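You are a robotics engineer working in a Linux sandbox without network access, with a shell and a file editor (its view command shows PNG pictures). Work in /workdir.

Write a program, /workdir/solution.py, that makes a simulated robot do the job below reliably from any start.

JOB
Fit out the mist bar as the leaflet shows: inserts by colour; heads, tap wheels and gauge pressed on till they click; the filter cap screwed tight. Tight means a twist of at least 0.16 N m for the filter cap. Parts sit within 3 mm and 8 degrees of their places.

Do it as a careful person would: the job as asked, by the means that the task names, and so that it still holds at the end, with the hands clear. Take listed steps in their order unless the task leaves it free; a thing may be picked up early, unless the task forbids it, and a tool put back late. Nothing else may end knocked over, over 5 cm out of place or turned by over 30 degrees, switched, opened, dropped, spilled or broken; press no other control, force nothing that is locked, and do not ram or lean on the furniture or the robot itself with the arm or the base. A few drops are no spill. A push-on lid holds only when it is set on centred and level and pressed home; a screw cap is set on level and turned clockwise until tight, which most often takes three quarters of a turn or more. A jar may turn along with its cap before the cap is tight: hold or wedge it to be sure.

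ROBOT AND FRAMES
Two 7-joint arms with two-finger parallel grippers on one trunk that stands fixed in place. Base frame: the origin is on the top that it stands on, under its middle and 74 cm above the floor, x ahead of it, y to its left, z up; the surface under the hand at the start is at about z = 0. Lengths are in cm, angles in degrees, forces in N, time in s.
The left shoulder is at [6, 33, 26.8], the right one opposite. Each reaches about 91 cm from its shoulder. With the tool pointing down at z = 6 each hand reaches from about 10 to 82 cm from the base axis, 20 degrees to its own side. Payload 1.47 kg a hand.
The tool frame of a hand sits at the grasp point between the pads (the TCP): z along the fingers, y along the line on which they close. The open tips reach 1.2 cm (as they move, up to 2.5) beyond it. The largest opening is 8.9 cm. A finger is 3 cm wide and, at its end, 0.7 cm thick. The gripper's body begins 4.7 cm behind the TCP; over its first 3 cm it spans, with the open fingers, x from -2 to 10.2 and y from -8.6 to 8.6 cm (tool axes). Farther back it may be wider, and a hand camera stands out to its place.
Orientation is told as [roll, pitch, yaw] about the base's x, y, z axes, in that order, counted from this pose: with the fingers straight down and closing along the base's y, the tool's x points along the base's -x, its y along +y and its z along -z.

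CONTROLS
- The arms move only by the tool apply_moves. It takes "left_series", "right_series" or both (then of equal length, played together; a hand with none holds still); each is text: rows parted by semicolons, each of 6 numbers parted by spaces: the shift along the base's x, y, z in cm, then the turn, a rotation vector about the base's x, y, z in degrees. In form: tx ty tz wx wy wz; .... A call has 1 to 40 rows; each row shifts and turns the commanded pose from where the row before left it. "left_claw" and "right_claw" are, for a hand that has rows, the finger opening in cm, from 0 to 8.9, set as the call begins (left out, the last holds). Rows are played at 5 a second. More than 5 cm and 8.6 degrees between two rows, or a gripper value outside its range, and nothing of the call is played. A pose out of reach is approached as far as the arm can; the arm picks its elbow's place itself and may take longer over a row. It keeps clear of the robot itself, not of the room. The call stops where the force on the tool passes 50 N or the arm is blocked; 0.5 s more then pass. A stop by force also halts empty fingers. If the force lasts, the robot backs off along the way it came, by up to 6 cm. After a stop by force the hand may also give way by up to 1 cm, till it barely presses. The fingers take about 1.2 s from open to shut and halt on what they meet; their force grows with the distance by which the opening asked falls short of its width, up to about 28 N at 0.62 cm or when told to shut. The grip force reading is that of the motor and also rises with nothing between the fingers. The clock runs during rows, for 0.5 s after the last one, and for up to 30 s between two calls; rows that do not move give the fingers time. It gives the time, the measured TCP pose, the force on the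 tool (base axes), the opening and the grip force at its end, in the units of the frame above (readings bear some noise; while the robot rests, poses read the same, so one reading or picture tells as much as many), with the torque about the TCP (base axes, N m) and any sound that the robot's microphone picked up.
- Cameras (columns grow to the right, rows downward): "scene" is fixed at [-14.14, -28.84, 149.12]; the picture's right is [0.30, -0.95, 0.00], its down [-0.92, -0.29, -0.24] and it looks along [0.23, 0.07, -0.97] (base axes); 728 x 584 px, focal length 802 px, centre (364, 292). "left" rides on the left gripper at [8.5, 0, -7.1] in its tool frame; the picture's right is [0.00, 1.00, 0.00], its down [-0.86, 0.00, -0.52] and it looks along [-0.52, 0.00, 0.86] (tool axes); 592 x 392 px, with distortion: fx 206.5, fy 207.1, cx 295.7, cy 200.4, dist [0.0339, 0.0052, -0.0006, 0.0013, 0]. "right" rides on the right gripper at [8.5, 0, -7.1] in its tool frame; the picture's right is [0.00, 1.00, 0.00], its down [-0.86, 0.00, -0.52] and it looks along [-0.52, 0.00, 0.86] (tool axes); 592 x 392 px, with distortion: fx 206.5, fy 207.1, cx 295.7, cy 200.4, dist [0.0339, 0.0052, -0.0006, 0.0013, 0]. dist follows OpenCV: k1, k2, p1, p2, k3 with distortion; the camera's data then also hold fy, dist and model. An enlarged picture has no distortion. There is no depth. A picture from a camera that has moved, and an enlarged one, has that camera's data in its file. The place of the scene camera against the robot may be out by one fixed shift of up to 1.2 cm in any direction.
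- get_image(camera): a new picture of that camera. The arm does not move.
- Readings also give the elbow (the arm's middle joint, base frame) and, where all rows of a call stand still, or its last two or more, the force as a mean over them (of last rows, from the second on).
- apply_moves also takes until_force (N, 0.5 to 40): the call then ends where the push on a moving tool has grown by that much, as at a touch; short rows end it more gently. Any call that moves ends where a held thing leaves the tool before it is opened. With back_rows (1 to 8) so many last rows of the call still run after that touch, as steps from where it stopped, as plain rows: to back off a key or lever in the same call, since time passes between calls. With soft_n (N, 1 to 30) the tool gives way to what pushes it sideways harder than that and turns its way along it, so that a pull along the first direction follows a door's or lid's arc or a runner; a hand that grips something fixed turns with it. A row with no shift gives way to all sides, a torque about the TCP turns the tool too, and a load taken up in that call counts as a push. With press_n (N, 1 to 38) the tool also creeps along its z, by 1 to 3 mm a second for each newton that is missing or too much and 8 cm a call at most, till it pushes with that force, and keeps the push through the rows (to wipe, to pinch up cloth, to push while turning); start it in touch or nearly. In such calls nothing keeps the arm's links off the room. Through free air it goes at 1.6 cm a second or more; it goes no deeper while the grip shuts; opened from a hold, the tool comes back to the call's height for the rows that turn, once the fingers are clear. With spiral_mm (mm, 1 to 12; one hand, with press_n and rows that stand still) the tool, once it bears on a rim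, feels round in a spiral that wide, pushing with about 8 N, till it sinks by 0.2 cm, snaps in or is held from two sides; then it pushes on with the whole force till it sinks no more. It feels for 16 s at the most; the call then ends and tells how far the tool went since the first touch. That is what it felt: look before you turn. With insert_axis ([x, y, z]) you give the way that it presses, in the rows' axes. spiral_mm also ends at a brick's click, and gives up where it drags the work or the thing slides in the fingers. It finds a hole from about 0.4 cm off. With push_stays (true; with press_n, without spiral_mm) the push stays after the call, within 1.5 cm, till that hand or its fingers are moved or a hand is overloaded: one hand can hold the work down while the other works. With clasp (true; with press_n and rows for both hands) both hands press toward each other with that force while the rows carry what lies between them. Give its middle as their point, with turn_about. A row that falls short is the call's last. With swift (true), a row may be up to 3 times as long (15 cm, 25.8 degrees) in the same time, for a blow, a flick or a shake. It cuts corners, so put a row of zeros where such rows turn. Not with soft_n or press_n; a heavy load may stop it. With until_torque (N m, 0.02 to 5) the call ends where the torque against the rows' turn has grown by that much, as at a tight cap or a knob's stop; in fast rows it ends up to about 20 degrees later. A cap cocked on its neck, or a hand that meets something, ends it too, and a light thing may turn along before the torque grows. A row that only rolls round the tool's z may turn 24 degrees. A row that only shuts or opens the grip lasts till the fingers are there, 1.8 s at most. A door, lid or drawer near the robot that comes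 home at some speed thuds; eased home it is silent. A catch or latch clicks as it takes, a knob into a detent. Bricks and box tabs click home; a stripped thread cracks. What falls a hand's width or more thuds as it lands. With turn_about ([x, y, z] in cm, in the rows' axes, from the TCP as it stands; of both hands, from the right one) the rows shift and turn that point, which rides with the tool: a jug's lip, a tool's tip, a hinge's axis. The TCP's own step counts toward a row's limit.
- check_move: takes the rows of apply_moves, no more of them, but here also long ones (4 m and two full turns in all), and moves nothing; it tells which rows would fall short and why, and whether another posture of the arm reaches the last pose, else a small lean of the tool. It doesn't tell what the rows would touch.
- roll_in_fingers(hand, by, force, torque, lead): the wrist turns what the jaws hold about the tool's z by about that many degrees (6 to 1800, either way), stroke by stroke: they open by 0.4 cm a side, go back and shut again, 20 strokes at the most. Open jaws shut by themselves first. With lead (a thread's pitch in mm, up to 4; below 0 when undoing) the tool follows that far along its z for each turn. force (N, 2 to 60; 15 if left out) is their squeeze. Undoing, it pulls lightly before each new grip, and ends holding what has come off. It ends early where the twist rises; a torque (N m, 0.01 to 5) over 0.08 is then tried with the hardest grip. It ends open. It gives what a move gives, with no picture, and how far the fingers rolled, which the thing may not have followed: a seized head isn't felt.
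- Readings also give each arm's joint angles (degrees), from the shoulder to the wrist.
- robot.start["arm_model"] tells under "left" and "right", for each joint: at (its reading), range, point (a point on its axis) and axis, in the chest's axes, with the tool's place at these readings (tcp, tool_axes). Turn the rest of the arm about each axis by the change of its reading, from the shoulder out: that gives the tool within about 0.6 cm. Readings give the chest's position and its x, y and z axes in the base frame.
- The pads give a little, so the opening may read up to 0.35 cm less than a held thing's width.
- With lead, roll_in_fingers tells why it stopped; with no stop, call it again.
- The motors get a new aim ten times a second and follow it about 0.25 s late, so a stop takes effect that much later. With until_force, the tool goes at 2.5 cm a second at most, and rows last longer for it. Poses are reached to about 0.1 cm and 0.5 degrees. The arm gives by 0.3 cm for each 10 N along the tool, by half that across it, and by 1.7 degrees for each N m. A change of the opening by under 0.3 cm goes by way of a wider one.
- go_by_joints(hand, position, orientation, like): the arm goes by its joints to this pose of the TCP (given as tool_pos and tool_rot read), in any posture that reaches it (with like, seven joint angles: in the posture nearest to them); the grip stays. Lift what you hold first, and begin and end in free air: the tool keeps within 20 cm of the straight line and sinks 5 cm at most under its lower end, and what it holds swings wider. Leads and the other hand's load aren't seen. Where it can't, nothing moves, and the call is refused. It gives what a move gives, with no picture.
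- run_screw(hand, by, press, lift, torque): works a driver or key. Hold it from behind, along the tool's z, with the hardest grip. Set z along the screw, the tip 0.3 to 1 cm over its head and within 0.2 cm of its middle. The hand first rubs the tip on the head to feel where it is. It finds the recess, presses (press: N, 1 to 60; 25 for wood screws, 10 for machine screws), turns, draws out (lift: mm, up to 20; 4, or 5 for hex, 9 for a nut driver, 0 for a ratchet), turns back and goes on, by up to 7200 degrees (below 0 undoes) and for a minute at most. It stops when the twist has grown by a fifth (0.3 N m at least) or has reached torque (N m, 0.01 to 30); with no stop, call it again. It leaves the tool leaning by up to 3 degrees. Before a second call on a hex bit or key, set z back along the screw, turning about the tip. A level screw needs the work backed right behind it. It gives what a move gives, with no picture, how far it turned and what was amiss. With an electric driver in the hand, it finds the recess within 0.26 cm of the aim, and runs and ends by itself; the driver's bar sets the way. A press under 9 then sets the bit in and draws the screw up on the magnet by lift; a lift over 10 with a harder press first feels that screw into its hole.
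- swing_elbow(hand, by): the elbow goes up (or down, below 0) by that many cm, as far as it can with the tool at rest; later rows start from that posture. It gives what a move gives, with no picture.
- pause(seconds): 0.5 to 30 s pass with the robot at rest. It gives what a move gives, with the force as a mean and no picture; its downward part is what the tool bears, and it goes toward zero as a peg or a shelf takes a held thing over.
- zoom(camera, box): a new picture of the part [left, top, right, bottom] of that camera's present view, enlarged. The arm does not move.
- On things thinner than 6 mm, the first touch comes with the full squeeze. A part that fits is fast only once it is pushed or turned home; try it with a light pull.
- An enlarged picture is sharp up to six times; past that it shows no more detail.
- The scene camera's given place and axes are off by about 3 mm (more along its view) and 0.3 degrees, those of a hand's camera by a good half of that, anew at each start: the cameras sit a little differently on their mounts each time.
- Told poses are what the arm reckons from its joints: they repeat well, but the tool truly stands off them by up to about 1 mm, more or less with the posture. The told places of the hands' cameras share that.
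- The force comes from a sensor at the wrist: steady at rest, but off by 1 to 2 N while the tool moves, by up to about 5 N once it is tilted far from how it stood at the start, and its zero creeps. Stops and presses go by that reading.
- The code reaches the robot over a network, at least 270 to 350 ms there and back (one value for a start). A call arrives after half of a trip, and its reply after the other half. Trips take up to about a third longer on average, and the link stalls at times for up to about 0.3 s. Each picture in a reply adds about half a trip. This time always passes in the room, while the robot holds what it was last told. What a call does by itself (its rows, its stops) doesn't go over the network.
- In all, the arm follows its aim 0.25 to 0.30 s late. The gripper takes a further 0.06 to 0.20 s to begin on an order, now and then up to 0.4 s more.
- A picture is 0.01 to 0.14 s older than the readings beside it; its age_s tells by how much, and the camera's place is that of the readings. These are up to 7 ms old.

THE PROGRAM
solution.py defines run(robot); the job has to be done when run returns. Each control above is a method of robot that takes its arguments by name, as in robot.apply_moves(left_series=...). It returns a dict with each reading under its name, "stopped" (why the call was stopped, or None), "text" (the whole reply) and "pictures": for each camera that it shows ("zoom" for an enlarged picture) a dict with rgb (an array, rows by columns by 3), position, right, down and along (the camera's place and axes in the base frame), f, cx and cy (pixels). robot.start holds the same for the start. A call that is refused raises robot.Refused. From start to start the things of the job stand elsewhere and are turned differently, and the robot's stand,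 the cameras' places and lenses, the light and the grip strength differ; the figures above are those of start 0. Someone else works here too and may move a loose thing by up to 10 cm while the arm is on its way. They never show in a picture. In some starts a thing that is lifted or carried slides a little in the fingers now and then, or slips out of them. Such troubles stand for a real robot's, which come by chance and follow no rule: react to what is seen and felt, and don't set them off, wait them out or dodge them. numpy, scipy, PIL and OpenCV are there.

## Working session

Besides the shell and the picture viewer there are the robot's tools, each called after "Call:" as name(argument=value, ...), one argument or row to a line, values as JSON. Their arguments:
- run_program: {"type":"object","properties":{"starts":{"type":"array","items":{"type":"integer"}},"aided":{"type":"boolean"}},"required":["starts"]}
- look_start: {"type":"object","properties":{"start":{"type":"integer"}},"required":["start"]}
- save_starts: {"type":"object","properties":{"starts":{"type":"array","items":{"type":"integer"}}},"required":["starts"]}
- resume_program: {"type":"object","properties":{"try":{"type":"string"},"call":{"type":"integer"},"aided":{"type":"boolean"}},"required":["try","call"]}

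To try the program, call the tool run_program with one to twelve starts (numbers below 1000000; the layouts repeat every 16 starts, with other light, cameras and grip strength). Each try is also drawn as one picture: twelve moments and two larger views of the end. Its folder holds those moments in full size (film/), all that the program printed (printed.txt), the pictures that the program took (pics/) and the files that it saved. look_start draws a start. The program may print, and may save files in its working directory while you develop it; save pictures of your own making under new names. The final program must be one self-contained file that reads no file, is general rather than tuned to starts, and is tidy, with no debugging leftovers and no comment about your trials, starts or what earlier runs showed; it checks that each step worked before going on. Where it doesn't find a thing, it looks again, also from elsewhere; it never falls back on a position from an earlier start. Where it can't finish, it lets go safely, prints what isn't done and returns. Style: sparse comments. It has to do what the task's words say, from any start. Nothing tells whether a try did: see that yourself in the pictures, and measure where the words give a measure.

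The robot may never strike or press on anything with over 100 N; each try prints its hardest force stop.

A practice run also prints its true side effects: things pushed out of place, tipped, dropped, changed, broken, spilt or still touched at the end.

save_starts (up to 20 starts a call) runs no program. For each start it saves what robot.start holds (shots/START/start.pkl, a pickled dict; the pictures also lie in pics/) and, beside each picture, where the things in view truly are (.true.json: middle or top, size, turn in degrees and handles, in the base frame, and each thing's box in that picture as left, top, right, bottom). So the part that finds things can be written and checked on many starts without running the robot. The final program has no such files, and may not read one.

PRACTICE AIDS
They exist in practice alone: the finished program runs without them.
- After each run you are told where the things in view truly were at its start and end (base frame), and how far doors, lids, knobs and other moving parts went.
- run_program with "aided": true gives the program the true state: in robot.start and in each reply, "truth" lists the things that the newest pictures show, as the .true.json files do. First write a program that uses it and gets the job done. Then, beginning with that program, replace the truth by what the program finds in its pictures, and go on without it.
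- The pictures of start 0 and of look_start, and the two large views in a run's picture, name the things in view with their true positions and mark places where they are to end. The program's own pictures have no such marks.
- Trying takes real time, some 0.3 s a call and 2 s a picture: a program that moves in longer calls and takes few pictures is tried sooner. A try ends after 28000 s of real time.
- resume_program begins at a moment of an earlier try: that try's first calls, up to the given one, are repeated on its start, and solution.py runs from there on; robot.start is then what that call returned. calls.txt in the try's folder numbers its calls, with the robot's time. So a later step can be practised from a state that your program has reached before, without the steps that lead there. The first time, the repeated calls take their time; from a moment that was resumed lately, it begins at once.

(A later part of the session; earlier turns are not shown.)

```bash
cd /workdir/dev && cat p3_view.py p4_scene.py
```

```text
# ---------------------------------------------------------------- pictures and model fitting

TONE_MIX = np.array([[-1, 1, 0], [1, -1, 0], [-1, 0, 1], [0.5, 0.5, -1], [-0.5, -0.4, -0.1], [-0.3, 0, 1.3],
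                     [-1, 0, 1], [0, 0, 0]])


def tone_maps(contrast):
    r, g, b = np.moveaxis(contrast, -1, 0)
    green = ramp(2 * g - r - b, 0.25, 0.45) * ramp(g - r, 0.1, 0.2)
    blue = ramp(b - r, 0.55, 0.75) * ramp(b - g, 0.25, 0.4)
    red = ramp(r - g, 0.2, 0.4)
    yellow = ramp((r + g) / 2 - b, 0.25, 0.5) * ramp(g, -0.8, -0.5) * (1 - red) * (1 - green)
    neutral = (1 - green) * (1 - blue)
    black = np.maximum(ramp(1.5 * (b - r) - r, 0.75, 1.05) * ramp(-r, 0.2, 0.45),
                       ramp(b - r, 0.25, 0.35) * ramp(-r, 0.0, 0.2)) * neutral
    white = ramp(b - r + 0.08 * ramp(b, 0.15, 0.25), 0.19, 0.3) * ramp(r, -0.3, -0.1) * neutral
    grey = ramp(b - r, 0.15, 0.27) * neutral
    return np.stack([green, red, blue, yellow, black, white, grey]).astype(np.float32)


class View:
    """A picture and its camera; `fix` is the correction of the camera's mount (shift, turn)."""

    def __init__(self, picture, fix=None):
        rgb = np.asarray(picture["rgb"])
        self.f = np.array([picture["f"], picture.get("fy", picture["f"])], float)
        self.c = np.array([picture["cx"], picture["cy"]], float) - 0.5
        if picture.get("dist") is not None:
            lens = np.array([[self.f[0], 0, self.c[0]], [0, self.f[1], self.c[1]], [0, 0, 1]])
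            rgb = cv2.undistort(rgb, lens, np.array(picture["dist"], float))
        self.rgb = rgb.astype(np.float32)
        self.size = np.array(rgb.shape[1::-1])
        self.told_eye = np.array(picture["position"], float)
        self.told_axes = np.array([picture["right"], picture["down"], picture["along"]], float)
        self.fix = np.zeros(6) if fix is None else fix
        self.hand, self.fixtures = [], []

    @property
    def eye(self):
        return self.told_eye + self.fix[:3] @ self.told_axes

    @property
    def axes(self):
        return self.told_axes + np.cross(self.fix[3:] @ self.told_axes, self.told_axes)

    def project(self, points):
        q = (points - self.eye) @ self.axes.T
        return self.c + self.f * q[..., :2] / np.maximum(q[..., 2:], 0.5)

    def ray(self, uv):
        q = (np.asarray(uv, float) - self.c) / self.f
        return unit(np.concatenate([q, np.ones_like(q[..., :1])], -1) @ self.axes)

    def ground(self, uv, z):
        d = self.ray(uv)
        return self.eye + d * (z - self.eye[2]) / np.minimum(d[..., 2:], -0.02)

    def scale(self, point):
        return self.f[0] / max((point - self.eye) @ self.axes[2], 0.5)

    def inside(self, uv, margin=0):
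        return ((uv >= margin) & (uv <= self.size - 1 - margin)).all(-1)

    def pixels(self, uv):
        col, row = np.moveaxis(np.clip(uv.round().astype(int), 0, self.size - 1), -1, 0)
        return row, col

    def cover(self, things, grow=2):
        mask = np.zeros(self.rgb.shape[:2], np.uint8)
        for thing in things:
            corners = thing.corners
            ahead = (corners - self.eye) @ self.axes[2]
            if ahead.max() > 2:
                near, far = np.nonzero((ahead[:, None] < 2) & (ahead > 2))
                cut = ((2 - ahead[near]) / (ahead[far] - ahead[near]))[:, None]
                corners = np.vstack([corners[ahead > 2], corners[near] * (1 - cut) + corners[far] * cut])
                cv2.fillConvexPoly(mask, cv2.convexHull(self.project(corners).round().astype(np.int32)), 1)
        return cv2.dilate(mask, np.ones((2 * grow + 1,) * 2, np.uint8)) > 0

    @cached_property
    def logs(self):
        return np.log(cv2.GaussianBlur(self.rgb, (0, 0), 0.8) + 10)

    @cached_property
    def wood(self):
        logs = self.logs[::3, ::3].reshape(-1, 3)
        lit = logs[logs[:, 1] > np.percentile(logs[:, 1], 85) - 0.7]
        warmth = lit[:, 0] - lit[:, 2]
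        miss = np.abs(warmth - np.percentile(warmth * (warmth < 0.9), 85))
        return np.median(lit[miss < miss.min() + 0.15], axis=0)

    @cached_property
    def masked(self):
        return self.cover(self.fixtures + self.hand)

    @cached_property
    def plain_tones(self):
        return tone_maps(self.logs - self.wood)

    @cached_property
    def tones(self):
        """How much each pixel looks like each tone, against the surface around it."""
        shrink = max(1.0, 0.45 * self.scale(self.ground(self.size / 2, 0)))
        filled = np.where(self.masked[..., None], self.wood, self.logs).astype(np.float32)
        small = cv2.resize(filled, None, fx=1 / shrink, fy=1 / shrink, interpolation=cv2.INTER_AREA)
        around = cv2.medianBlur((small * 45).clip(0, 255).astype(np.uint8), 29).astype(np.float32) / 45
        return tone_maps(self.logs - cv2.resize(around, tuple(map(int, self.size))))

    def visible(self, edges, hidden):
        uv = self.project(edges[0])
        keep = self.inside(uv, 4) & ~hidden[self.pixels(uv)]
        return tuple(column[keep] for column in edges)

    def measure(self, edges, reach):
        """Offsets (px) from the model's edges to the picture's, their weights, and px per cm of shift."""
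        points, tangents, outward, tones = edges
        uv = self.project(points)
        tangent = unit(self.project(points + 0.01 * tangents) - uv)
        normal = tangent[:, ::-1] * [1, -1]
        normal *= np.where(((self.project(points + 0.01 * outward) - uv) * normal).sum(1) < 0, -1, 1)[:, None]
        s = np.arange(-np.ceil(reach) - 8, np.ceil(reach) + 8.1, 0.5)
        colour = 0
        for aside in (-1.2, 0, 1.2):
            at = ((uv + aside * tangent)[:, None] + s[:, None] * normal[:, None]).astype(np.float32)
            colour = colour + cv2.remap(self.rgb, at, None, cv2.INTER_LINEAR, borderMode=cv2.BORDER_REPLICATE) / 3
        sharp, soft = (-gaussian_filter1d(np.log(colour + 12), width, axis=1, order=1) for width in (2, 7))
        toned = [np.einsum("nmk,nk->nm", change, TONE_MIX[tones]) for change in (sharp, soft)]
        plain = [np.linalg.norm(change, axis=-1) for change in (sharp, soft)]
        fall = np.maximum(3 * (toned[0] - 0.85 * np.maximum(toned[1], 0)),  # shadows have soft edges
                          1.2 * (plain[0] - 0.85 * plain[1]))
        peak = (np.minimum(fall, 0.1 + 0.3 * fall) * (np.abs(s) <= reach) * (1 - 0.5 * (s / reach) ** 2)).argmax(1)
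        rows = np.arange(len(uv))
        strength = fall[rows, peak]
        slope = np.linalg.norm(gaussian_filter1d(colour, 1.6, axis=1, order=1), axis=-1)
        near = np.abs(np.arange(len(s)) - peak[:, None]) <= 3
        top = np.clip((slope * near).argmax(1), 1, len(s) - 2)
        a, b, c = (slope[rows, top + k] for k in (-1, 0, 1))
        offset = s[top] + 0.5 * np.clip((c - a) / (2 * np.maximum(2 * b - a - c, 1e-6)), -0.5, 0.5)
        weight = np.clip((strength - 0.015) / 0.025, 0, 1) * (b >= np.maximum(a, c))
        gain = np.stack([((self.project(points + 0.01 * e) - uv) * normal).sum(1) for e in np.eye(3)], 1) / 0.01
        return offset, weight, gain


def robust(offset, weight, reach):
    return weight * np.clip(1 - (offset / (0.6 * reach + 0.8)) ** 2, 0, 1) ** 2


def fit_solid(solid, views, spread, reach, axes=np.eye(3)):
    """Moves a copy of the solid onto the pictures' edges.

    `spread` is the prior on shift (cm) and turn (degrees) along `axes`; `reach` is the first search
    distance (cm). Each view may be slightly out of place, and edges may read slightly wide or narrow.
    The copy's score is the share of its outline that was found.
    """
    s = Solid(solid.kind, solid.centre, solid.axis)
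    basis = np.kron(np.eye(2), axes)
    slack = np.r_[0.3, np.full(3 * len(views), 0.05 if len(views) > 1 else 0.001)]
    prior = block_diag(basis @ np.diag(1 / np.r_[spread[:3], np.radians(spread[3:])] ** 2) @ basis.T, np.diag(slack ** -2))
    hidden = [view.cover(view.hand, int(0.2 * view.scale(s.centre))) for view in views]
    moved = np.zeros(len(prior))
    for shrink in (1, 1, 0.7, 0.5, 0.35, 0.25, 0.15, 0.1, 0, 0):
        normal, pull, found, total = prior.copy(), -prior @ moved, 0.0, 0
        for k, view in enumerate(views):
            own = slice(7 + 3 * k, 10 + 3 * k)
            edges = view.visible(s.moved(np.eye(3), moved[own]).edges(view.eye), hidden[k])
            if len(edges[0]) < 8:
                continue
            px = float(np.clip(reach * shrink * view.scale(s.centre), 2.0, 45.0))
            offset, weight, gain = view.measure(edges, px)
            offset -= moved[6]
            jac = np.zeros((len(offset), len(prior)))
            jac[:, :7], jac[:, own] = np.c_[gain, np.cross(edges[0] - s.centre, gain), np.ones(len(gain))], gain
            w = robust(offset, weight, px) / (len(offset) * (0.15 + 0.02 * px) ** 2)
            normal += jac.T @ (jac * w[:, None])
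            pull += jac.T @ (offset * w)
            found += (weight * (np.abs(offset) < 1.2)).sum()
            total += len(offset)
        step = np.linalg.solve(normal, pull)
        moved += step
        s.centre, s.axis = s.centre + step[:3], spin(step[3:6]) @ s.axis
        s.score = found / max(total, 1)
    return s


# ---------------------------------------------------------------- finding things

LEVELS = (0.0, 0.9)  # the table and the boards on it
PITCH, BAR_TOP, SOCKET_TOP, STEM_TOP, NECK_TOP = 4.4, 3.0, 4.5, 4.15, 5.6
STEM_ROW, GAUGE_STEM, NECK = -4.4, (-2.1, 13.8), (-2.1, 19.2)
STEEL, HUES = np.array([-0.19, 0, 0.29]), {"red": -3, "yellow": 80, "blue": 243}  # against wood, against steel
SHEET_WIDTH, SHEET_HEIGHT, SHEET_DEPTH = 42.0, 26.3, 15.2


class Bar:
    """The origin lies under the middle socket; y runs along the sockets toward the filter."""

    def __init__(self, origin, yaw, colours):
        self.origin, self.yaw, self.colours = origin, yaw, colours

    def at(self, x, y, z=0.0):
        return self.origin + x * heading(self.yaw) + y * heading(self.yaw + 90) + z * UP

    def box(self, xs, ys, top):
        return Block([self.at(*corner) for corner in itertools.product(xs, ys, (-1, top))])

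    def blocks(self):
        return [self.box((-7.5, 3.1), (-12.9, 23.5), 0.6), self.box((-6.9, 2.7), (-12.0, 22.4), BAR_TOP),
                self.box((0, 4.3), (18.2, 20.2), 2.6), self.box((-1, 1), (-9.8, 9.8), SOCKET_TOP),
                self.box((-4.8, -4.0), (-9.2, 9.2), STEM_TOP), pillar(self.at(*GAUGE_STEM), 0.5, STEM_TOP),
                pillar(self.at(*NECK), 2.05, NECK_TOP)]

    def edges(self):
        neck = self.at(*NECK, NECK_TOP)
        circles = [circle(neck, 1.84, "red"), circle(neck, 1.51, "red", -1)]
        for k, colour in enumerate(self.colours):
            circles += [circle(self.at(0, (k - 2) * PITCH, BAR_TOP), 1.74, colour),
                        circle(self.at(0, (k - 2) * PITCH, SOCKET_TOP - 0.03), 0.645, "black")]
        return tuple(np.concatenate(column) for column in zip(*circles))


def fit_bar(bar, views, spread, reach, occluders=(), fix=None):
    """Returns the bar moved onto the pictures' edges and the share of them found.

    `fix`, the mount correction that the views share, is refined in place if given.
    """
    bar = Bar(bar.origin, bar.yaw, bar.colours)
    mount = [0.2] * 3 + [np.radians(0.25)] * 3 if fix is not None else [1e-5] * 6
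    prior = np.diag(1 / np.r_[spread, spread, spread / 12, mount] ** 2)
    hidden = [v.cover(list(occluders) + v.hand) for v in views]
    moved = np.zeros(9)
    for shrink in (1, 1, 0.7, 0.5, 0.3, 0.2, 0, 0):
        normal, pull, found, total = prior.copy(), -prior @ moved, 0.0, 0
        for view, mask in zip(views, hidden):
            edges = view.visible(bar.edges(), mask)
            if len(edges[0]) < 12:
                continue
            px = float(np.clip(reach * shrink * view.scale(edges[0].mean(0)), 2.0, 30.0))
            offset, weight, gain = view.measure(edges, px)
            w = robust(offset, weight, px) / (max(len(offset), 100) * (0.1 + 0.02 * px) ** 2)
            jac = np.c_[gain[:, :2], np.cross(edges[0] - bar.origin, gain)[:, 2], -gain @ view.told_axes.T,
                        -np.cross(edges[0] - view.eye, gain) @ view.told_axes.T]
            normal += jac.T @ (jac * w[:, None])
            pull += jac.T @ (offset * w)
            found += (weight * (np.abs(offset) < 1.2)).sum()
            total += len(offset)
        step = np.linalg.solve(normal, pull)
        moved += step
        bar.origin, bar.yaw = bar.origin + np.r_[step[:2], 0], bar.yaw + np.degrees(step[2])
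        if fix is not None:
            fix += step[3:]
    return bar, found / max(total, 30)


def outlines(likeness):
    return cv2.findContours((likeness > 0.5).astype(np.uint8), cv2.RETR_EXTERNAL, cv2.CHAIN_APPROX_NONE)[0]


def mean_seen(views, points, value):
    """The mean of value(view, row, col) over the views that show each point; nan where none does."""
    total, count = 0.0, 0.0
    for view in views:
        uv = view.project(points)
        seen = view.inside(uv)
        total, count = total + seen * value(view, *view.pixels(uv)), count + seen
    return np.where(count > 0, total / np.maximum(count, 1), np.nan)


def paint(view, colour):
    """Where the picture has the hue of that colour's discs, which glare can make very pale."""
    r, g, b = np.moveaxis(view.logs - view.wood - STEEL, -1, 0)
    hue = np.degrees(np.arctan2(g - b, r - g))
    return (np.hypot(g - b, r - g) > 0.13) & (np.abs(turned(hue - HUES[colour])) < 18)


def find_bar(views):
    """Looks for five coloured discs in a row."""
    discs = []
    for view, colour in itertools.product(views, INSERTS):
        for outline in outlines(paint(view, colour)):
            if len(outline) > 30 and view.inside(outline[:, 0], 1).all():
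                hull = view.ground(cv2.convexHull(outline)[:, 0], BAR_TOP)[:, :2].astype(np.float32)
                centre, radius = cv2.minEnclosingCircle(hull)
                if 1.45 < radius < 2.0 and cv2.contourArea(hull) > 5:
                    discs.append((np.r_[centre, 0], colour))
    centres = np.array([centre for centre, _ in discs])
    best, least = None, 0.8
    for a, b in itertools.permutations(centres, 2):
        if abs(flat(a, b) - 4 * PITCH) < 0.8:
            misses = np.linalg.norm(np.linspace(a, b, 5)[:, None] - centres, axis=-1)
            bar = Bar((a + b) / 2, bearing(b - a) - 90, [discs[i][1] for i in misses.argmin(1)])
            stems = np.array([bar.at(STEM_ROW, y, BAR_TOP) for y in np.arange(-10, 22, 0.5)])
            metal = mean_seen(views, stems, greyness)
            if misses.min(1).max() < least and np.nansum(metal) > 0.5 * len(stems):
                best, least = bar, misses.min(1).max()
    return best


def greyness(view, row, col):
    contrast = view.logs[row, col] - view.wood
    return ramp(contrast[..., 2] - contrast[..., 0], 0.15, 0.35)


def find_leaflet(views, bar):
    """The leaning sheet behind the bar, by the step from wood to paper along its foot and sides."""
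    def step(points, inward):
        inner, outer = (mean_seen(views, points + s * inward, greyness) for s in (1, -1))
        return np.nan_to_num(inner - outer).mean(-1)

    middle, rise = bar.at(0, 0), np.array([SHEET_DEPTH, 0, SHEET_HEIGHT]) / SHEET_HEIGHT
    gaps, across = np.arange(4, 26, 0.2), np.arange(-14, 14.1)[:, None]
    feet = []
    for yaw in bar.yaw + np.arange(-16, 16.1):
        line = middle + gaps[:, None, None] * heading(yaw) + across * heading(yaw + 90) + 0.3 * UP
        scores = step(line, 0.35 * heading(yaw)) + step(line, 0.7 * heading(yaw))
        feet.append((scores.max() / 2, yaw, gaps[scores.argmax()]))
    score, yaw, gap = max(feet)
    if score < 0.3:
        return []
    back, side = heading(yaw), heading(yaw + 90)
    shifts, heights = np.arange(-15, 15, 0.2), np.arange(1, 9, 0.5)[:, None]
    slope = middle + gap * back + shifts[:, None, None] * side + heights * (rise[0] * back + UP)
    scores = sum(step(slope + s * SHEET_WIDTH / 2 * side, -s * 0.5 * side) for s in (1, -1))
    foot = middle + (gap - 0.2) * back + shifts[scores.argmax()] * side
    section = (-UP, 0.4 * UP, SHEET_DEPTH * back + SHEET_HEIGHT * UP, (SHEET_DEPTH + 1) * back - UP)
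    return [Block([foot + s * (SHEET_WIDTH / 2 + 0.2) * side + p for s in (1, -1) for p in section])]


def find_cloth(views):
    """The heap of yellow cloth, as a mound."""
    heaps = []
    for view in views:
        for outline in outlines(1.6 * cv2.blur(view.plain_tones[TONES.index("yellow")], (7, 7))):
            rim = view.ground(cv2.convexHull(outline)[:, 0], 1.5)[:, :2].astype(np.float32)
            if len(rim) > 5 and cv2.contourArea(outline) > 60 * view.scale(np.r_[rim.mean(0), 0]) ** 2:
                heaps.append((view.inside(outline[:, 0], 2).mean(), cv2.contourArea(outline), rim))
    if not heaps:
        return []
    rim = max(heaps, key=lambda heap: heap[:2])[2]
    rim = np.c_[rim + 1.5 * unit(rim - rim.mean(0)), np.zeros(len(rim))]
    return [Block(rim - UP, rim + 3 * UP, 0.5 * (rim + rim.mean(0)) + 10 * UP)]


def match(solid, views, span):
    """Slides the solid over its support to where its colours fit best, and scores that."""
    steps = np.arange(-span, span + 0.01, 0.225)
    shifts = np.array([(x, y, 0) for x, y in itertools.product(steps, steps)])
    around, marks, scores = ring(0, 1)[:, :2], [TONES.index(tone) for tone in solid.shape.marks], []
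    for view in views:
        centre = view.project(solid.centre)
        if not view.inside(centre, solid.shape.radius * view.scale(solid.centre)):
            continue
        points, areas, tones = solid.skin(view.eye)
        main = max(marks, key=lambda tone: areas[tones == tone].sum())
        if not (tones == main).any():
            scores.append(np.zeros(len(shifts)))
            continue
        uv, slide = view.project(points), (view.project(solid.centre + shifts) - centre)[:, None]
        row, col = view.pixels(uv + slide)
        filled = view.tones[tones, row, col] @ areas / areas.sum()
        if solid.shape.polished:  # highlights take up a part of it
            filled = np.sqrt(filled)
        clear = 1 - ramp(view.masked[row, col] @ areas / areas.sum(), 0.6, 0.9)
        body = uv[np.isin(tones, marks)]
        row, col = view.pixels(body[(body @ around.T).argmax(0)] + around * (0.3 * view.scale(solid.centre) + 1) + slide)
        spill = (view.tones[main, row, col] * ~view.masked[row, col]).mean(1)
        scores.append((filled - spill) * clear)
    if not scores:
        return Solid(solid.kind, solid.centre, solid.axis, -1.0)
    scores = np.sort(scores, axis=0)
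    total = (scores[1:] if len(scores) > 2 else scores).mean(0)
    return Solid(solid.kind, solid.centre + shifts[total.argmax()], solid.axis, float(total.max()))


def stances(kind, tone, view, uv, level):
    """The ways in which a part could rest on that level so that it shows that tone at that pixel."""
    turns = range(0, 360 if kind in ("head", "gauge") else 180, 20)
    for axis in [UP] + [heading(turn) for turn in turns]:
        solid = Solid(kind, np.zeros(3), axis)
        solid.centre = view.ground(uv, level + solid.depth)
        points, areas, tones = solid.skin(view.eye)
        areas = areas * (tones == TONES.index(tone))
        if areas.any():
            shown = areas @ points / areas.sum()
            solid.centre = solid.centre + view.ground(uv, shown[2]) - shown
            yield solid


def spots(view, tone, radius):
    """Pixels at the middle of patches of that tone and about that size."""
    size = radius * view.scale(view.ground(view.size / 2, 2))
    likeness = view.tones[TONES.index(tone)] * ~view.masked
    smooth = cv2.GaussianBlur(likeness, (0, 0), 0.6 * size)
    window = np.ones((2 * int(size) + 1,) * 2, np.uint8)
    peaks = (smooth >= cv2.dilate(smooth, window)) & (smooth > 0.33)
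    peaks &= cv2.blur(likeness, (int(7 * size + 10),) * 2) < 0.55
    return cv2.connectedComponentsWithStats(peaks.astype(np.uint8))[3][1:]


def overlap(a, b):
    return min(a.distance(b.centre), b.distance(a.centre)) < 0.3


def settle(guess, views):
    """Refines a guess on the outlines, and scores it by colour and outline together."""
    views = [v for v in views if v.inside(v.project(guess.centre))]
    solid = fit_solid(guess, views, [0.5, 0.5, 0.5, 1, 1, 12], 0.45)
    solid.score = match(solid, views, 0).score * (0.3 + 0.7 * solid.score)
    return solid


def find_parts(views, level=np.mean(LEVELS)):
    """All that looks like a loose part, the most convincing first."""
    found = []
    marks = [(kind, *mark) for kind, shape in SHAPES.items() for mark in shape.marks.items()]
    for (kind, tone, radius), view in itertools.product(marks, views):
        for uv in spots(view, tone, radius):
            rough = view.ground(uv, level + 1.5)
            if not 0 < rough[0] < 80 or any(p.kind == kind and p.score > 0.6 and p.distance(rough) < 0.4 for p in found):
                continue
            guesses = [match(s, views, 0.9) for s in stances(kind, tone, view, uv, level)]
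            ranked = sorted(guesses[1:], key=lambda s: -s.score)
            tried = [settle(s, views) for s in guesses[:1] + ranked[:1] if s.score > 0.3]
            if all(s.score < 0.7 for s in tried):
                tried += [settle(s, views) for s in ranked[1:3] if s.score > 0.5]
            found += tried
    kept = []
    for part in sorted(found, key=lambda s: -s.score - 0.05 * s.axis[2]):
        free = all(block.distance(part.centre) > 0 for block in views[0].fixtures)
        if part.score > 0.36 and free and not any(overlap(part, other) for other in kept):
            kept.append(part)
    return kept


def placed(solid, axis, view, level):
    """The solid with that axis, moved along the line of sight until it rests on that level."""
    solid = Solid(solid.kind, solid.centre, axis)
    return Solid(solid.kind, view.ground(view.project(solid.centre), level + solid.depth), axis)


def locate(guess, views):
    """The pose that fits close-up pictures best; a part that rests level is preferred to a tilted one."""
    def level_fits(axes):
        return [fit_solid(placed(guess, axis, views[0], level), views, [0.4, 0.4, 0.001, 0.01, 0.01, 15], 0.4)
                for axis in axes for level in levels]

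    def free_fits(starts):
        return [fit_solid(start, views, [0.4, 0.4, 0.4, 15, 15, 15], 0.4) for start in starts]

    def ranked(solids):
        return sorted(solids, key=lambda s: -s.score)

    levels = LEVELS + (BAR_TOP,) * bool(guess.centre[2] - guess.depth > 2)
    ends = (1, -1) if guess.kind in ("head", "gauge") else (1,)
    lying = abs(guess.axis[2]) < 0.7
    level = ranked(level_fits([end * heading(bearing(guess.axis)) for end in ends] if lying else [UP * np.sign(guess.axis[2])]))
    free = ranked(free_fits([guess] + level[:2]))
    if max(level[0].score, free[0].score) < 0.8:
        sideways = [heading(turn) for turn in range(0, 180, 30)]
        level = ranked(level + level_fits([end * axis for end in ends for axis in [UP] + sideways]))
        tilted = [Solid(guess.kind, free[0].centre, unit(2 * UP + heading(turn))) for turn in range(0, 360, 60)]
        free = ranked(free + free_fits(free[:1] + level[:3] + tilted))
    off_level = abs(turned(4 * free[0].lean)) > 4 * 5 or abs(free[0].centre[2] - level[0].centre[2]) > 0.5
    best = free[0] if off_level and free[0].score > level[0].score + 0.07 else level[0]
    if guess.kind in REVERSIBLE and best.lean > 120 or guess.shape.bore and angle(best.axis, guess.axis) > 120:
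        return best.flipped()
    return best


def in_fingers(expected, view, axes):
    """Where a held part is: as gripped, unless the picture shows that it has slid or turned."""
    best = fit_solid(expected, [view], [0.1, 0.2, 0.03, 0.1, 0.1, 0.1], 0.3, axes)
    strayed = abs((best.centre - expected.centre) @ axes[:, 0]) > 0.2
    if best.score > 0.75 and not strayed:
        return best
    ranked = [(0.4, expected), (best.score - 0.1 * strayed, best)]
    for slide in (0.3, 0.8, 1.3, -0.3, -0.8):
        guess = Solid(expected.kind, expected.centre - slide * UP, expected.axis)
        solid = fit_solid(guess, [view], [0.07, 0.2, 0.4, 0.1, 0.1, 0.1], 0.3, axes)
        ranked.append((solid.score - 0.07, solid))
    for turn in (7, -7, 16, -16, 28, -28):
        guess = Solid(expected.kind, expected.centre, spin(axes[:, 1] * np.radians(turn)) @ expected.axis)
        solid = fit_solid(guess, [view], [0.3, 0.2, 0.3, 0.1, 5, 0.1], 0.4, axes)
        ranked.append((solid.score - 0.2, solid))
    return max(ranked, key=lambda entry: entry[0])[1]


def hollowness(solid, views, height):
    """How much darker the middle of an end face is than its edge; None where no view shows that face."""
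    face, outward = solid.at(height), solid.axis * np.sign(height - 0.1)
    view = max(views, key=lambda v: unit(v.eye - face) @ outward)
    if unit(view.eye - face) @ outward < 0.3:
        return None
    frame = solid.frame(UP)
    middle, edge = (view.logs[view.pixels(view.project(face + ring(0, f * solid.shape.radius) @ frame))].mean(1)
                    for f in solid.shape.bore)
    return float(np.median(edge) - np.percentile(middle, 30))


def roughness(views, points):
    """The strongest edge that the pictures show near each point of the table."""
    worst = np.full(len(points), np.nan)
    for view in views:
        smooth = cv2.GaussianBlur(view.logs, (0, 0), 1.0)
        slope = np.hypot(*np.gradient(smooth, axis=(0, 1))).max(-1) * view.scale(view.ground(view.size / 2, 0))
        uv = view.project(points[:, None] + np.vstack([ring(0, r, 32) for r in np.arange(0, 2.8, 0.25)]))
        worst = np.fmax(worst, np.where(view.inside(uv).all(1), slope[view.pixels(uv)].max(1), np.nan))
    return np.nan_to_num(worst, nan=9.0)
```

```bash
cd /workdir/dev && cat p5_arm.py p6_grasp.py
```

```text
# ---------------------------------------------------------------- arms

TOOL_DOWN = np.diag([-1.0, 1.0, -1.0])
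WIDE_OPEN, PAD_HALF, PAD_LENGTH = 8.9, 1.5, 4.3
SHOULDER, WRIST_BACK, WRIST_ASIDE = 26.8, 27.7, 7.6
PARKED_JOINTS = [-41, -31, 0, 131, 0, 80, -86]


class Stuck(Exception):
    """A step did not go as planned."""


class Missing(Stuck):
    """A part is nowhere on the table."""


class Lost(Stuck):
    def __init__(self, kind, place):
        super().__init__(f"the {named(kind)} is not where it should be")
        self.kind, self.place = kind, place


def named(kind):
    return f"{kind} insert" if kind in INSERTS else kind


def attitude(yaw, tilt):
    """Tool axes; a positive tilt raises the camera's side."""
    return spin(UP * np.radians(yaw)) @ TOOL_DOWN @ spin([0, np.radians(tilt), 0])


def series(rows):
    return ";".join(" ".join(f"{v:.4f}" for v in row) for row in rows)


def tip_reach(gap):
    return float(np.interp(gap, (0, 1, 2, 3, 4, 5, 6, 8.9), (2.44, 2.52, 2.53, 2.49, 2.41, 2.29, 2.12, 1.23)))


def hand_pieces(gap):
    """The gripper as (corners in tool axes, margin), fingers first."""
    def piece(zs, xs, near, far, margin):
        return np.array([(x, y, z) for z, ys in zip(zs, (near, far)) for x in xs for y in ys], float), margin

    tip, y, pieces = tip_reach(gap), gap / 2, []
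    for s in (1, -1):
        pad, back = s * (y + np.array([0, 0.7])), s * (y + np.array([0.7, 1.3]))
        pieces += [piece((tip, tip - PAD_LENGTH), (-PAD_HALF, PAD_HALF), pad, pad, 0.12),
                   piece((tip - 1, tip - PAD_LENGTH), (-0.8, 0.8), back, back, 0.1),
                   piece((tip - 3.7, tip - 7.3), (-1.5, 1.5), (s * y, s * (y + 2.4)), (0, s * (y + 5.2)), 0.4)]
    return pieces + [piece((-4.7, -8), (-2, 3.8), (-5.3, 5.3), (-5.3, 5.3), 0.7),
                     piece((-8, -18), (-3.8, 3.8), (-5.3, 5.3), (-5.3, 5.3), 0.8),
                     piece((-18, -31), (-4, 4), (-4, 4), (-4, 4), 1.0),
                     piece((-6.4, -9.8), (3.8, 10.5), (-1.9, 1.9), (-1.9, 1.9), 0.7)]


@lru_cache
def hand_points(gap):
    points, margins = [], []
    for corners, margin in hand_pieces(gap):
        c = corners.reshape(2, 2, 2, 3)
        sizes = [np.linalg.norm(np.diff(c, axis=k), axis=-1).max() for k in range(3)]
        shares = [np.linspace(0, 1, int(size / (0.3 + 1.4 * margin)) + 2) for size in sizes]
        grid = np.array([f for f in itertools.product(*shares) if min(f) == 0 or max(f) == 1])
        a, b, d = (np.c_[1 - f, f] for f in grid.T)
        points.append(np.einsum("ni,nj,nk,ijkl->nl", a, b, d, c))
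        margins.append(np.full(len(grid), margin))
    return np.vstack(points), np.concatenate(margins)


class Arm:
    """One arm with its camera. A pose is (x, y, z, yaw, tilt)."""

    def __init__(self, robot, name):
        self.robot, self.name, self.state = robot, name, robot.start
        self.side = 1 if name == "left" else -1
        shoulder = np.array(robot.start["arm_model"][name]["point"][1], float)
        self.base = (shoulder + robot.start["chest position"]) * [1, 1, 0]
        self.other_base = self.base * [1, -1, 1]
        self.fix = np.zeros(6)
        self.lens = View(robot.start["pictures"][name])
        self.mount = (self.lens.told_eye - self.position) @ self.rotation
        self.mount_axes = self.lens.told_axes @ self.rotation
        self.heard, self.held, self.parked = [], None, False

    def reading(self, key):
        return np.array(self.state[f"{self.name}_{key}"], float)

    @property
    def position(self):
        return self.reading("tool_pos")

    @property
    def rotation(self):
        return Rotation.from_euler("xyz", self.reading("tool_rot"), degrees=True).as_matrix() @ TOOL_DOWN

    @property
    def gap(self):
        return float(self.reading("finger_gap"))

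    @property
    def pose(self):
        r = self.rotation
        yaw = bearing(r[:, 1]) - 90
        wound = self.azimuth(self.position) + 180 + self.side * self.reading("joint angles")[6]
        return np.r_[self.position, wound + turned(yaw - wound), np.degrees(np.arctan2(r[2, 0], -r[2, 2]))]

    def azimuth(self, point):
        return bearing(point[:2] - self.base[:2])

    def twist(self, pose):
        """Yaw against the arm's own direction; the wrist cannot pass through 0 or 360."""
        return (pose[3] - self.azimuth(pose)) % 360

    def wrist(self, pose):
        """The wrist's middle, and the direction from the tool's axis toward it."""
        along = attitude(*pose[3:])[:, 2]
        behind = pose[:3] - WRIST_BACK * along
        elbow = self.base + 52 * UP + 0.2 * (behind - self.base) * [1, 1, 0] - behind
        aside = unit(elbow - along * (elbow @ along))
        return behind + WRIST_ASIDE * aside, aside

    def stretch(self, pose):
        return np.linalg.norm(self.wrist(pose)[0] - self.base - SHOULDER * UP)

    def within_reach(self, pose):
        wrist, aside = self.wrist(pose)
        twist, roll = self.twist(pose), bearing(aside @ attitude(*pose[3:])) % 360
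        return (flat(wrist - WRIST_ASIDE * aside, self.base) > 18.3 and abs(twist - roll) < 130
                and np.linalg.norm(wrist - self.base - SHOULDER * UP) < 63.3
                and min(twist, roll) > 12 and max(twist, roll) < 348
                and min(flat(point, self.other_base) for point in (pose, wrist)) > 21)

    def hull(self, pose, gap, held):
        """Points on the hand, what it holds and the wrist, each with the margin that it needs."""
        points, margins = hand_points(round(gap, 1))
        extra = held.corners[::2] if held else np.zeros((0, 3))
        points = np.vstack([pose[:3] + np.vstack([points, extra]) @ attitude(*pose[3:]).T, self.wrist(pose)[0]])
        return points, np.r_[margins, np.full(len(extra), 0.2), 7.0]

    def lowest(self, pose, gap):
        points, margins = self.hull(pose, gap, self.held)
        return np.min(points[:, 2] - margins)

    def clearance(self, pose, gap, obstacles, held=None, floor=-9.0):
        """Room to spare between the hand, with what it holds, and the obstacles or the robot itself."""
        points, margins = self.hull(pose, gap, held)
        room = min(np.min(points[:, 2] - margins) - floor,
                   np.min(np.hypot(*(points - self.base)[:, :2].T) - np.where(points[:, 2] < 9.5, 7.7, 7.0)),
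                   np.min(np.linalg.norm(points - self.other_base - SHOULDER * UP, axis=1) - margins) - 12)
        for thing in obstacles:
            if thing.distance(pose[:3]) < (14 if abs(pose[4]) < 20 else 34):
                room = min(room, np.min(thing.distance(points) - margins))
        return room

    def holding(self):
        return self.held is not None and abs(self.gap - 2 * self.held.shape.radius) < 0.45

    def carried(self):
        return self.held.moved(self.rotation, self.position)

    def path(self, start, goal, stride, turn):
        """Poses from start to goal, swinging about the arm's base."""
        a, b = (np.r_[flat(p, self.base), self.azimuth(p), p[2:]] for p in (start, goal))
        b[3] = b[1] + self.twist(goal)
        if not -12 < a[3] - a[1] < 372:
            a[3] = a[1] + self.twist(start)
        length = np.linalg.norm((b - a)[:3] * [1, np.radians(max(a[0], b[0])), 1])
        count = int(max(1, np.ceil(length / stride), np.ceil(np.hypot(*(b - a)[3:]) / turn)))
        steps = a + (b - a) * np.arange(1, count + 1)[:, None] / count
        return [np.r_[(self.base + s[0] * heading(s[1]))[:2], s[2:]] for s in steps]

    def rows(self, goals, stride, turn, rest=0):
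        pose, rotation, rows = self.pose, self.rotation, []
        for goal in goals:
            for step in self.path(pose, np.array(goal, float), stride, turn):
                after = attitude(*step[3:])
                change = Rotation.from_matrix(after @ rotation.T).as_rotvec(degrees=True)
                rows.append(np.r_[step[:3] - pose[:3], change])
                pose, rotation = step, after
            rows += [np.zeros(6)] * rest
        return rows

    def call(self, control, **arguments):
        try:
            self.state = getattr(self.robot, control)(**arguments)
        except self.robot.Refused as refusal:
            raise Stuck(str(refusal)) from refusal
        self.heard += [line for line in self.state["text"].splitlines() if line.startswith("heard")]
        return self.state["stopped"]

    def heard_click(self):
        return any("snap" in sound or "click" in sound for sound in self.heard)

    def play(self, rows, gap=None, **options):
        if gap is not None:
            options[f"{self.name}_claw"] = float(np.clip(gap, 0, WIDE_OPEN))
        for first in range(0, len(rows), 40):
            stopped = self.call("apply_moves", **{f"{self.name}_series": series(rows[first:first + 40])}, **options)
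            if stopped:
                return stopped
        return None

    def go(self, *goals, gap=None):
        """Moves through free air."""
        stopped = self.play(self.rows(goals, 7, 18, rest=1), gap, swift=True)
        if stopped or np.linalg.norm(self.position - goals[-1][:3]) > 1.0:
            raise Stuck(f"the {self.name} arm fell short of its pose")

    @property
    def tangled(self):
        """Whether the elbow has swung out or turned over, which brings the joints near their limits."""
        aside = (self.reading("elbow") - self.base) @ heading(self.azimuth(self.position) + 90)
        return abs(aside) > 17 or abs(self.reading("joint angles")[2]) > 90

    def untangle(self):
        with suppress(Stuck):
            self.call("go_by_joints", hand=self.name, position=self.position.tolist(),
                      orientation=self.reading("tool_rot").tolist(), like=PARKED_JOINTS)

    def reaches(self, *goals):
        rows = self.rows(goals, 7, 18)
        if len(rows) > 40:
            rows = self.rows(goals, 15, 40)[:40]
        return "fall short" not in self.robot.check_move(**{f"{self.name}_series": series(rows)})["text"]

    def feel(self, *goals, force, stride=0.5):
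        """Moves slowly and leaves no push behind; true where a touch ended the move."""
        touched = bool(self.play(self.rows(goals, stride, 3, rest=1), until_force=force))
        if not touched and np.linalg.norm(self.reading("ft_force")) > 5:
            self.play([np.r_[np.clip(self.position - goals[-1][:3], -1, 1), 0, 0, 0]])
        return touched

    def grip(self, gap):
        self.play([np.zeros(6)] * 3, gap)

    def picture(self, point, zoom):
        """An enlarged picture centred on the point."""
        q = self.mount_axes @ ((point - self.position) @ self.rotation - self.mount)
        half = self.lens.size / 2 / zoom
        centre = np.clip(self.lens.c + self.lens.f * q[:2] / max(q[2], 1.0), half, self.lens.size - half)
        reply = self.robot.zoom(camera=self.name, box=np.r_[centre - half, centre + half].tolist())
        view = View(reply["pictures"]["zoom"], self.fix.copy())
        view.hand = [Block(self.position + corners @ self.rotation.T) for corners, _ in hand_pieces(self.gap)[:6]]
        return view

    def viewpoint(self, point, yaw, tilt, distance):
        """The pose that shows the point clear of the fingers, in the upper half of the picture."""
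        sight = unit(self.mount_axes[2] - 0.44 * self.mount_axes[1])
        return np.r_[point - attitude(yaw, tilt) @ (self.mount + distance * sight), yaw, tilt]


# ---------------------------------------------------------------- grasps

LOWEST_TILT, HIGHEST_TILT = -32, 76
FINAL_TILTS = (0, -15, -25, -30, 20, 45, 60, 65, 70, 75)
CRAMPED = 16  # with the wrist nearer to the shoulder than this, the elbow has to swing out


@dataclass
class Grasp:
    arm: Arm
    pose: np.ndarray
    gap: float
    held: Solid  # the part in tool axes
    final_tilt: float  # the tool's tilt for setting it down
    lying: bool  # whether it then lies
    edge: int  # toward which edge of the pads it is held, 0 for neither
    room: float
    merit: float

    def unlike(self, other):
        """By how many degrees two grasps of a part differ."""
        return (abs(turned(self.pose[3] - other.pose[3])) + abs(self.pose[4] - other.pose[4])
                + abs(self.final_tilt - other.final_tilt) + 90 * (self.arm is not other.arm)
                + 25 * abs(self.edge - other.edge))


def down_in_tool(tilt):
    return attitude(0, tilt).T @ -UP


@lru_cache(maxsize=None)
def pad_spot(kind, axis_tilt, first, last, edge):
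    """Where on the pads a part is held best when it is turned between two supports.

    `axis_tilt` is the tool's tilt at which the part stands upright; `first` and `last` are the tool's
    tilt and the height of the part's centre over the support. Returns the centre in tool axes and the
    length of the contact.
    """
    shape = SHAPES[kind]
    tip = tip_reach(2 * shape.radius)
    if axis_tilt == last[0] == 0:
        return np.array([0, 0, tip + shape.tips - shape.height / 2]), 1.5
    centres = np.array([(x, 0, z) for x in np.arange(-3.5, 3.5, 0.1) for z in np.arange(-1, 4.5, 0.1)])
    heights = np.linspace(*shape.band, 30)
    contact = centres[:, None] - (heights - shape.height / 2)[:, None] * down_in_tool(axis_tilt)
    depth = np.minimum(PAD_HALF - np.abs(contact[..., 0]), PAD_LENGTH / 2 - np.abs(contact[..., 2] - tip + PAD_LENGTH / 2))
    length = ramp(depth, 0, 0.3).mean(1) * np.ptp(shape.band)
    spare = np.min([height + (centres - tip * UP) @ down_in_tool(tilt) - PAD_HALF * abs(down_in_tool(tilt)[0])
                    for tilt, height in (first, last)], axis=0)
    merit = np.minimum(length, 1.5) + 0.6 * np.minimum(spare, 0.9)
    if edge:
        merit = 0.5 * merit + (length > 0.7) * (5 + edge * centres @ down_in_tool(first[0] + 90))
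    best = np.argmax(np.where(spare >= 0.15, merit, -1))
    return centres[best], float(length[best])


def approaches(part):
    """Yields (part, yaw, lean): the fingers close across the part, and tilting by `lean` would right it."""
    if part.lean < 1:
        yield from ((part, yaw, 0) for yaw in range(0, 360, 15))
    elif part.lean > 179:
        yield from ((part, yaw, lean) for yaw in range(0, 360, 15) for lean in (180, -180))
    else:
        for way in [part, part.flipped()] if part.kind in REVERSIBLE and part.lean > 60 else [part]:
            for aside in (0, 7, -7, 14, -14):
                yield way, bearing(way.axis) + 180 + aside, way.lean
                yield way, bearing(way.axis) + aside, -way.lean


def grasps(part, arms, obstacles):
    """The ways to take the part that leave room, to set it down standing or else lying."""
    shape = part.shape
    support = max(level for level in (*LEVELS, BAR_TOP) if level < max(part.centre[2] - part.depth, 0) + 0.1)
    near = [thing for thing in obstacles if thing.distance(part.centre) < 36]
    edges = (0, 1, -1) if min(flat(part.centre, arm.base) for arm in arms) < 13 else (0,)
    for (way, yaw, lean), final, lying, edge in itertools.product(approaches(part), FINAL_TILTS, (False, True), edges):
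        axis_tilt = final + 90 * np.sign(lean) * lying
        tilt = axis_tilt - lean
        if not LOWEST_TILT <= tilt <= HIGHEST_TILT or lying and abs(lean) < 60:
            continue
        centre, contact = pad_spot(part.kind, axis_tilt, (round(tilt), round(part.centre[2] - support, 2)),
                                   (final, shape.radius if lying else shape.height / 2), edge)
        pose = np.r_[part.centre - attitude(yaw, tilt) @ centre, yaw, tilt]
        held = Solid(part.kind, centre, -down_in_tool(axis_tilt))
        askew = angle(attitude(yaw, tilt) @ held.axis, way.axis)
        slack = 0.5 * np.ptp(shape.band) * np.sin(np.radians(askew))
        for arm in [arm for arm in arms if contact > 0.35 and arm.within_reach(pose)]:
            for extra in (0.8, 0.5, 0.25):
                gap = 2 * (shape.radius + extra + slack)
                room = arm.clearance(pose, gap, near)
                if not -0.9 < room < 0.2:
                    break
            merit = (2 * min(room, 0.5) - 3 * (room < 0) + extra + 1.5 * min(contact, 1.2) - 0.04 * askew
                     - 2.2 * lying - 0.5 * abs(edge) - 0.01 * max(abs(tilt), abs(final)) - 0.01 * flat(pose, arm.base)
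                     - max(CRAMPED - arm.stretch(pose), 0) - 0.1 * max(30 - flat(pose, arm.other_base), 0))
            if room > -0.35:
                yield Grasp(arm, pose, gap, held, final, lying, edge, room, merit)


def pose_for(held, point, yaw, tilt):
    """The pose that brings the held part's lowest point, under its centre, to the point."""
    carried = held.moved(attitude(yaw, tilt), 0)
    return np.r_[point + UP * carried.depth - carried.centre, yaw, tilt]


def level_tilt(held, near):
    """The tilt, close to `near`, at which the held part stands or lies level."""
    upright = np.degrees(np.arctan2(held.axis[0], -held.axis[2]))
    return near + turned(4 * (upright - near)) / 4
```

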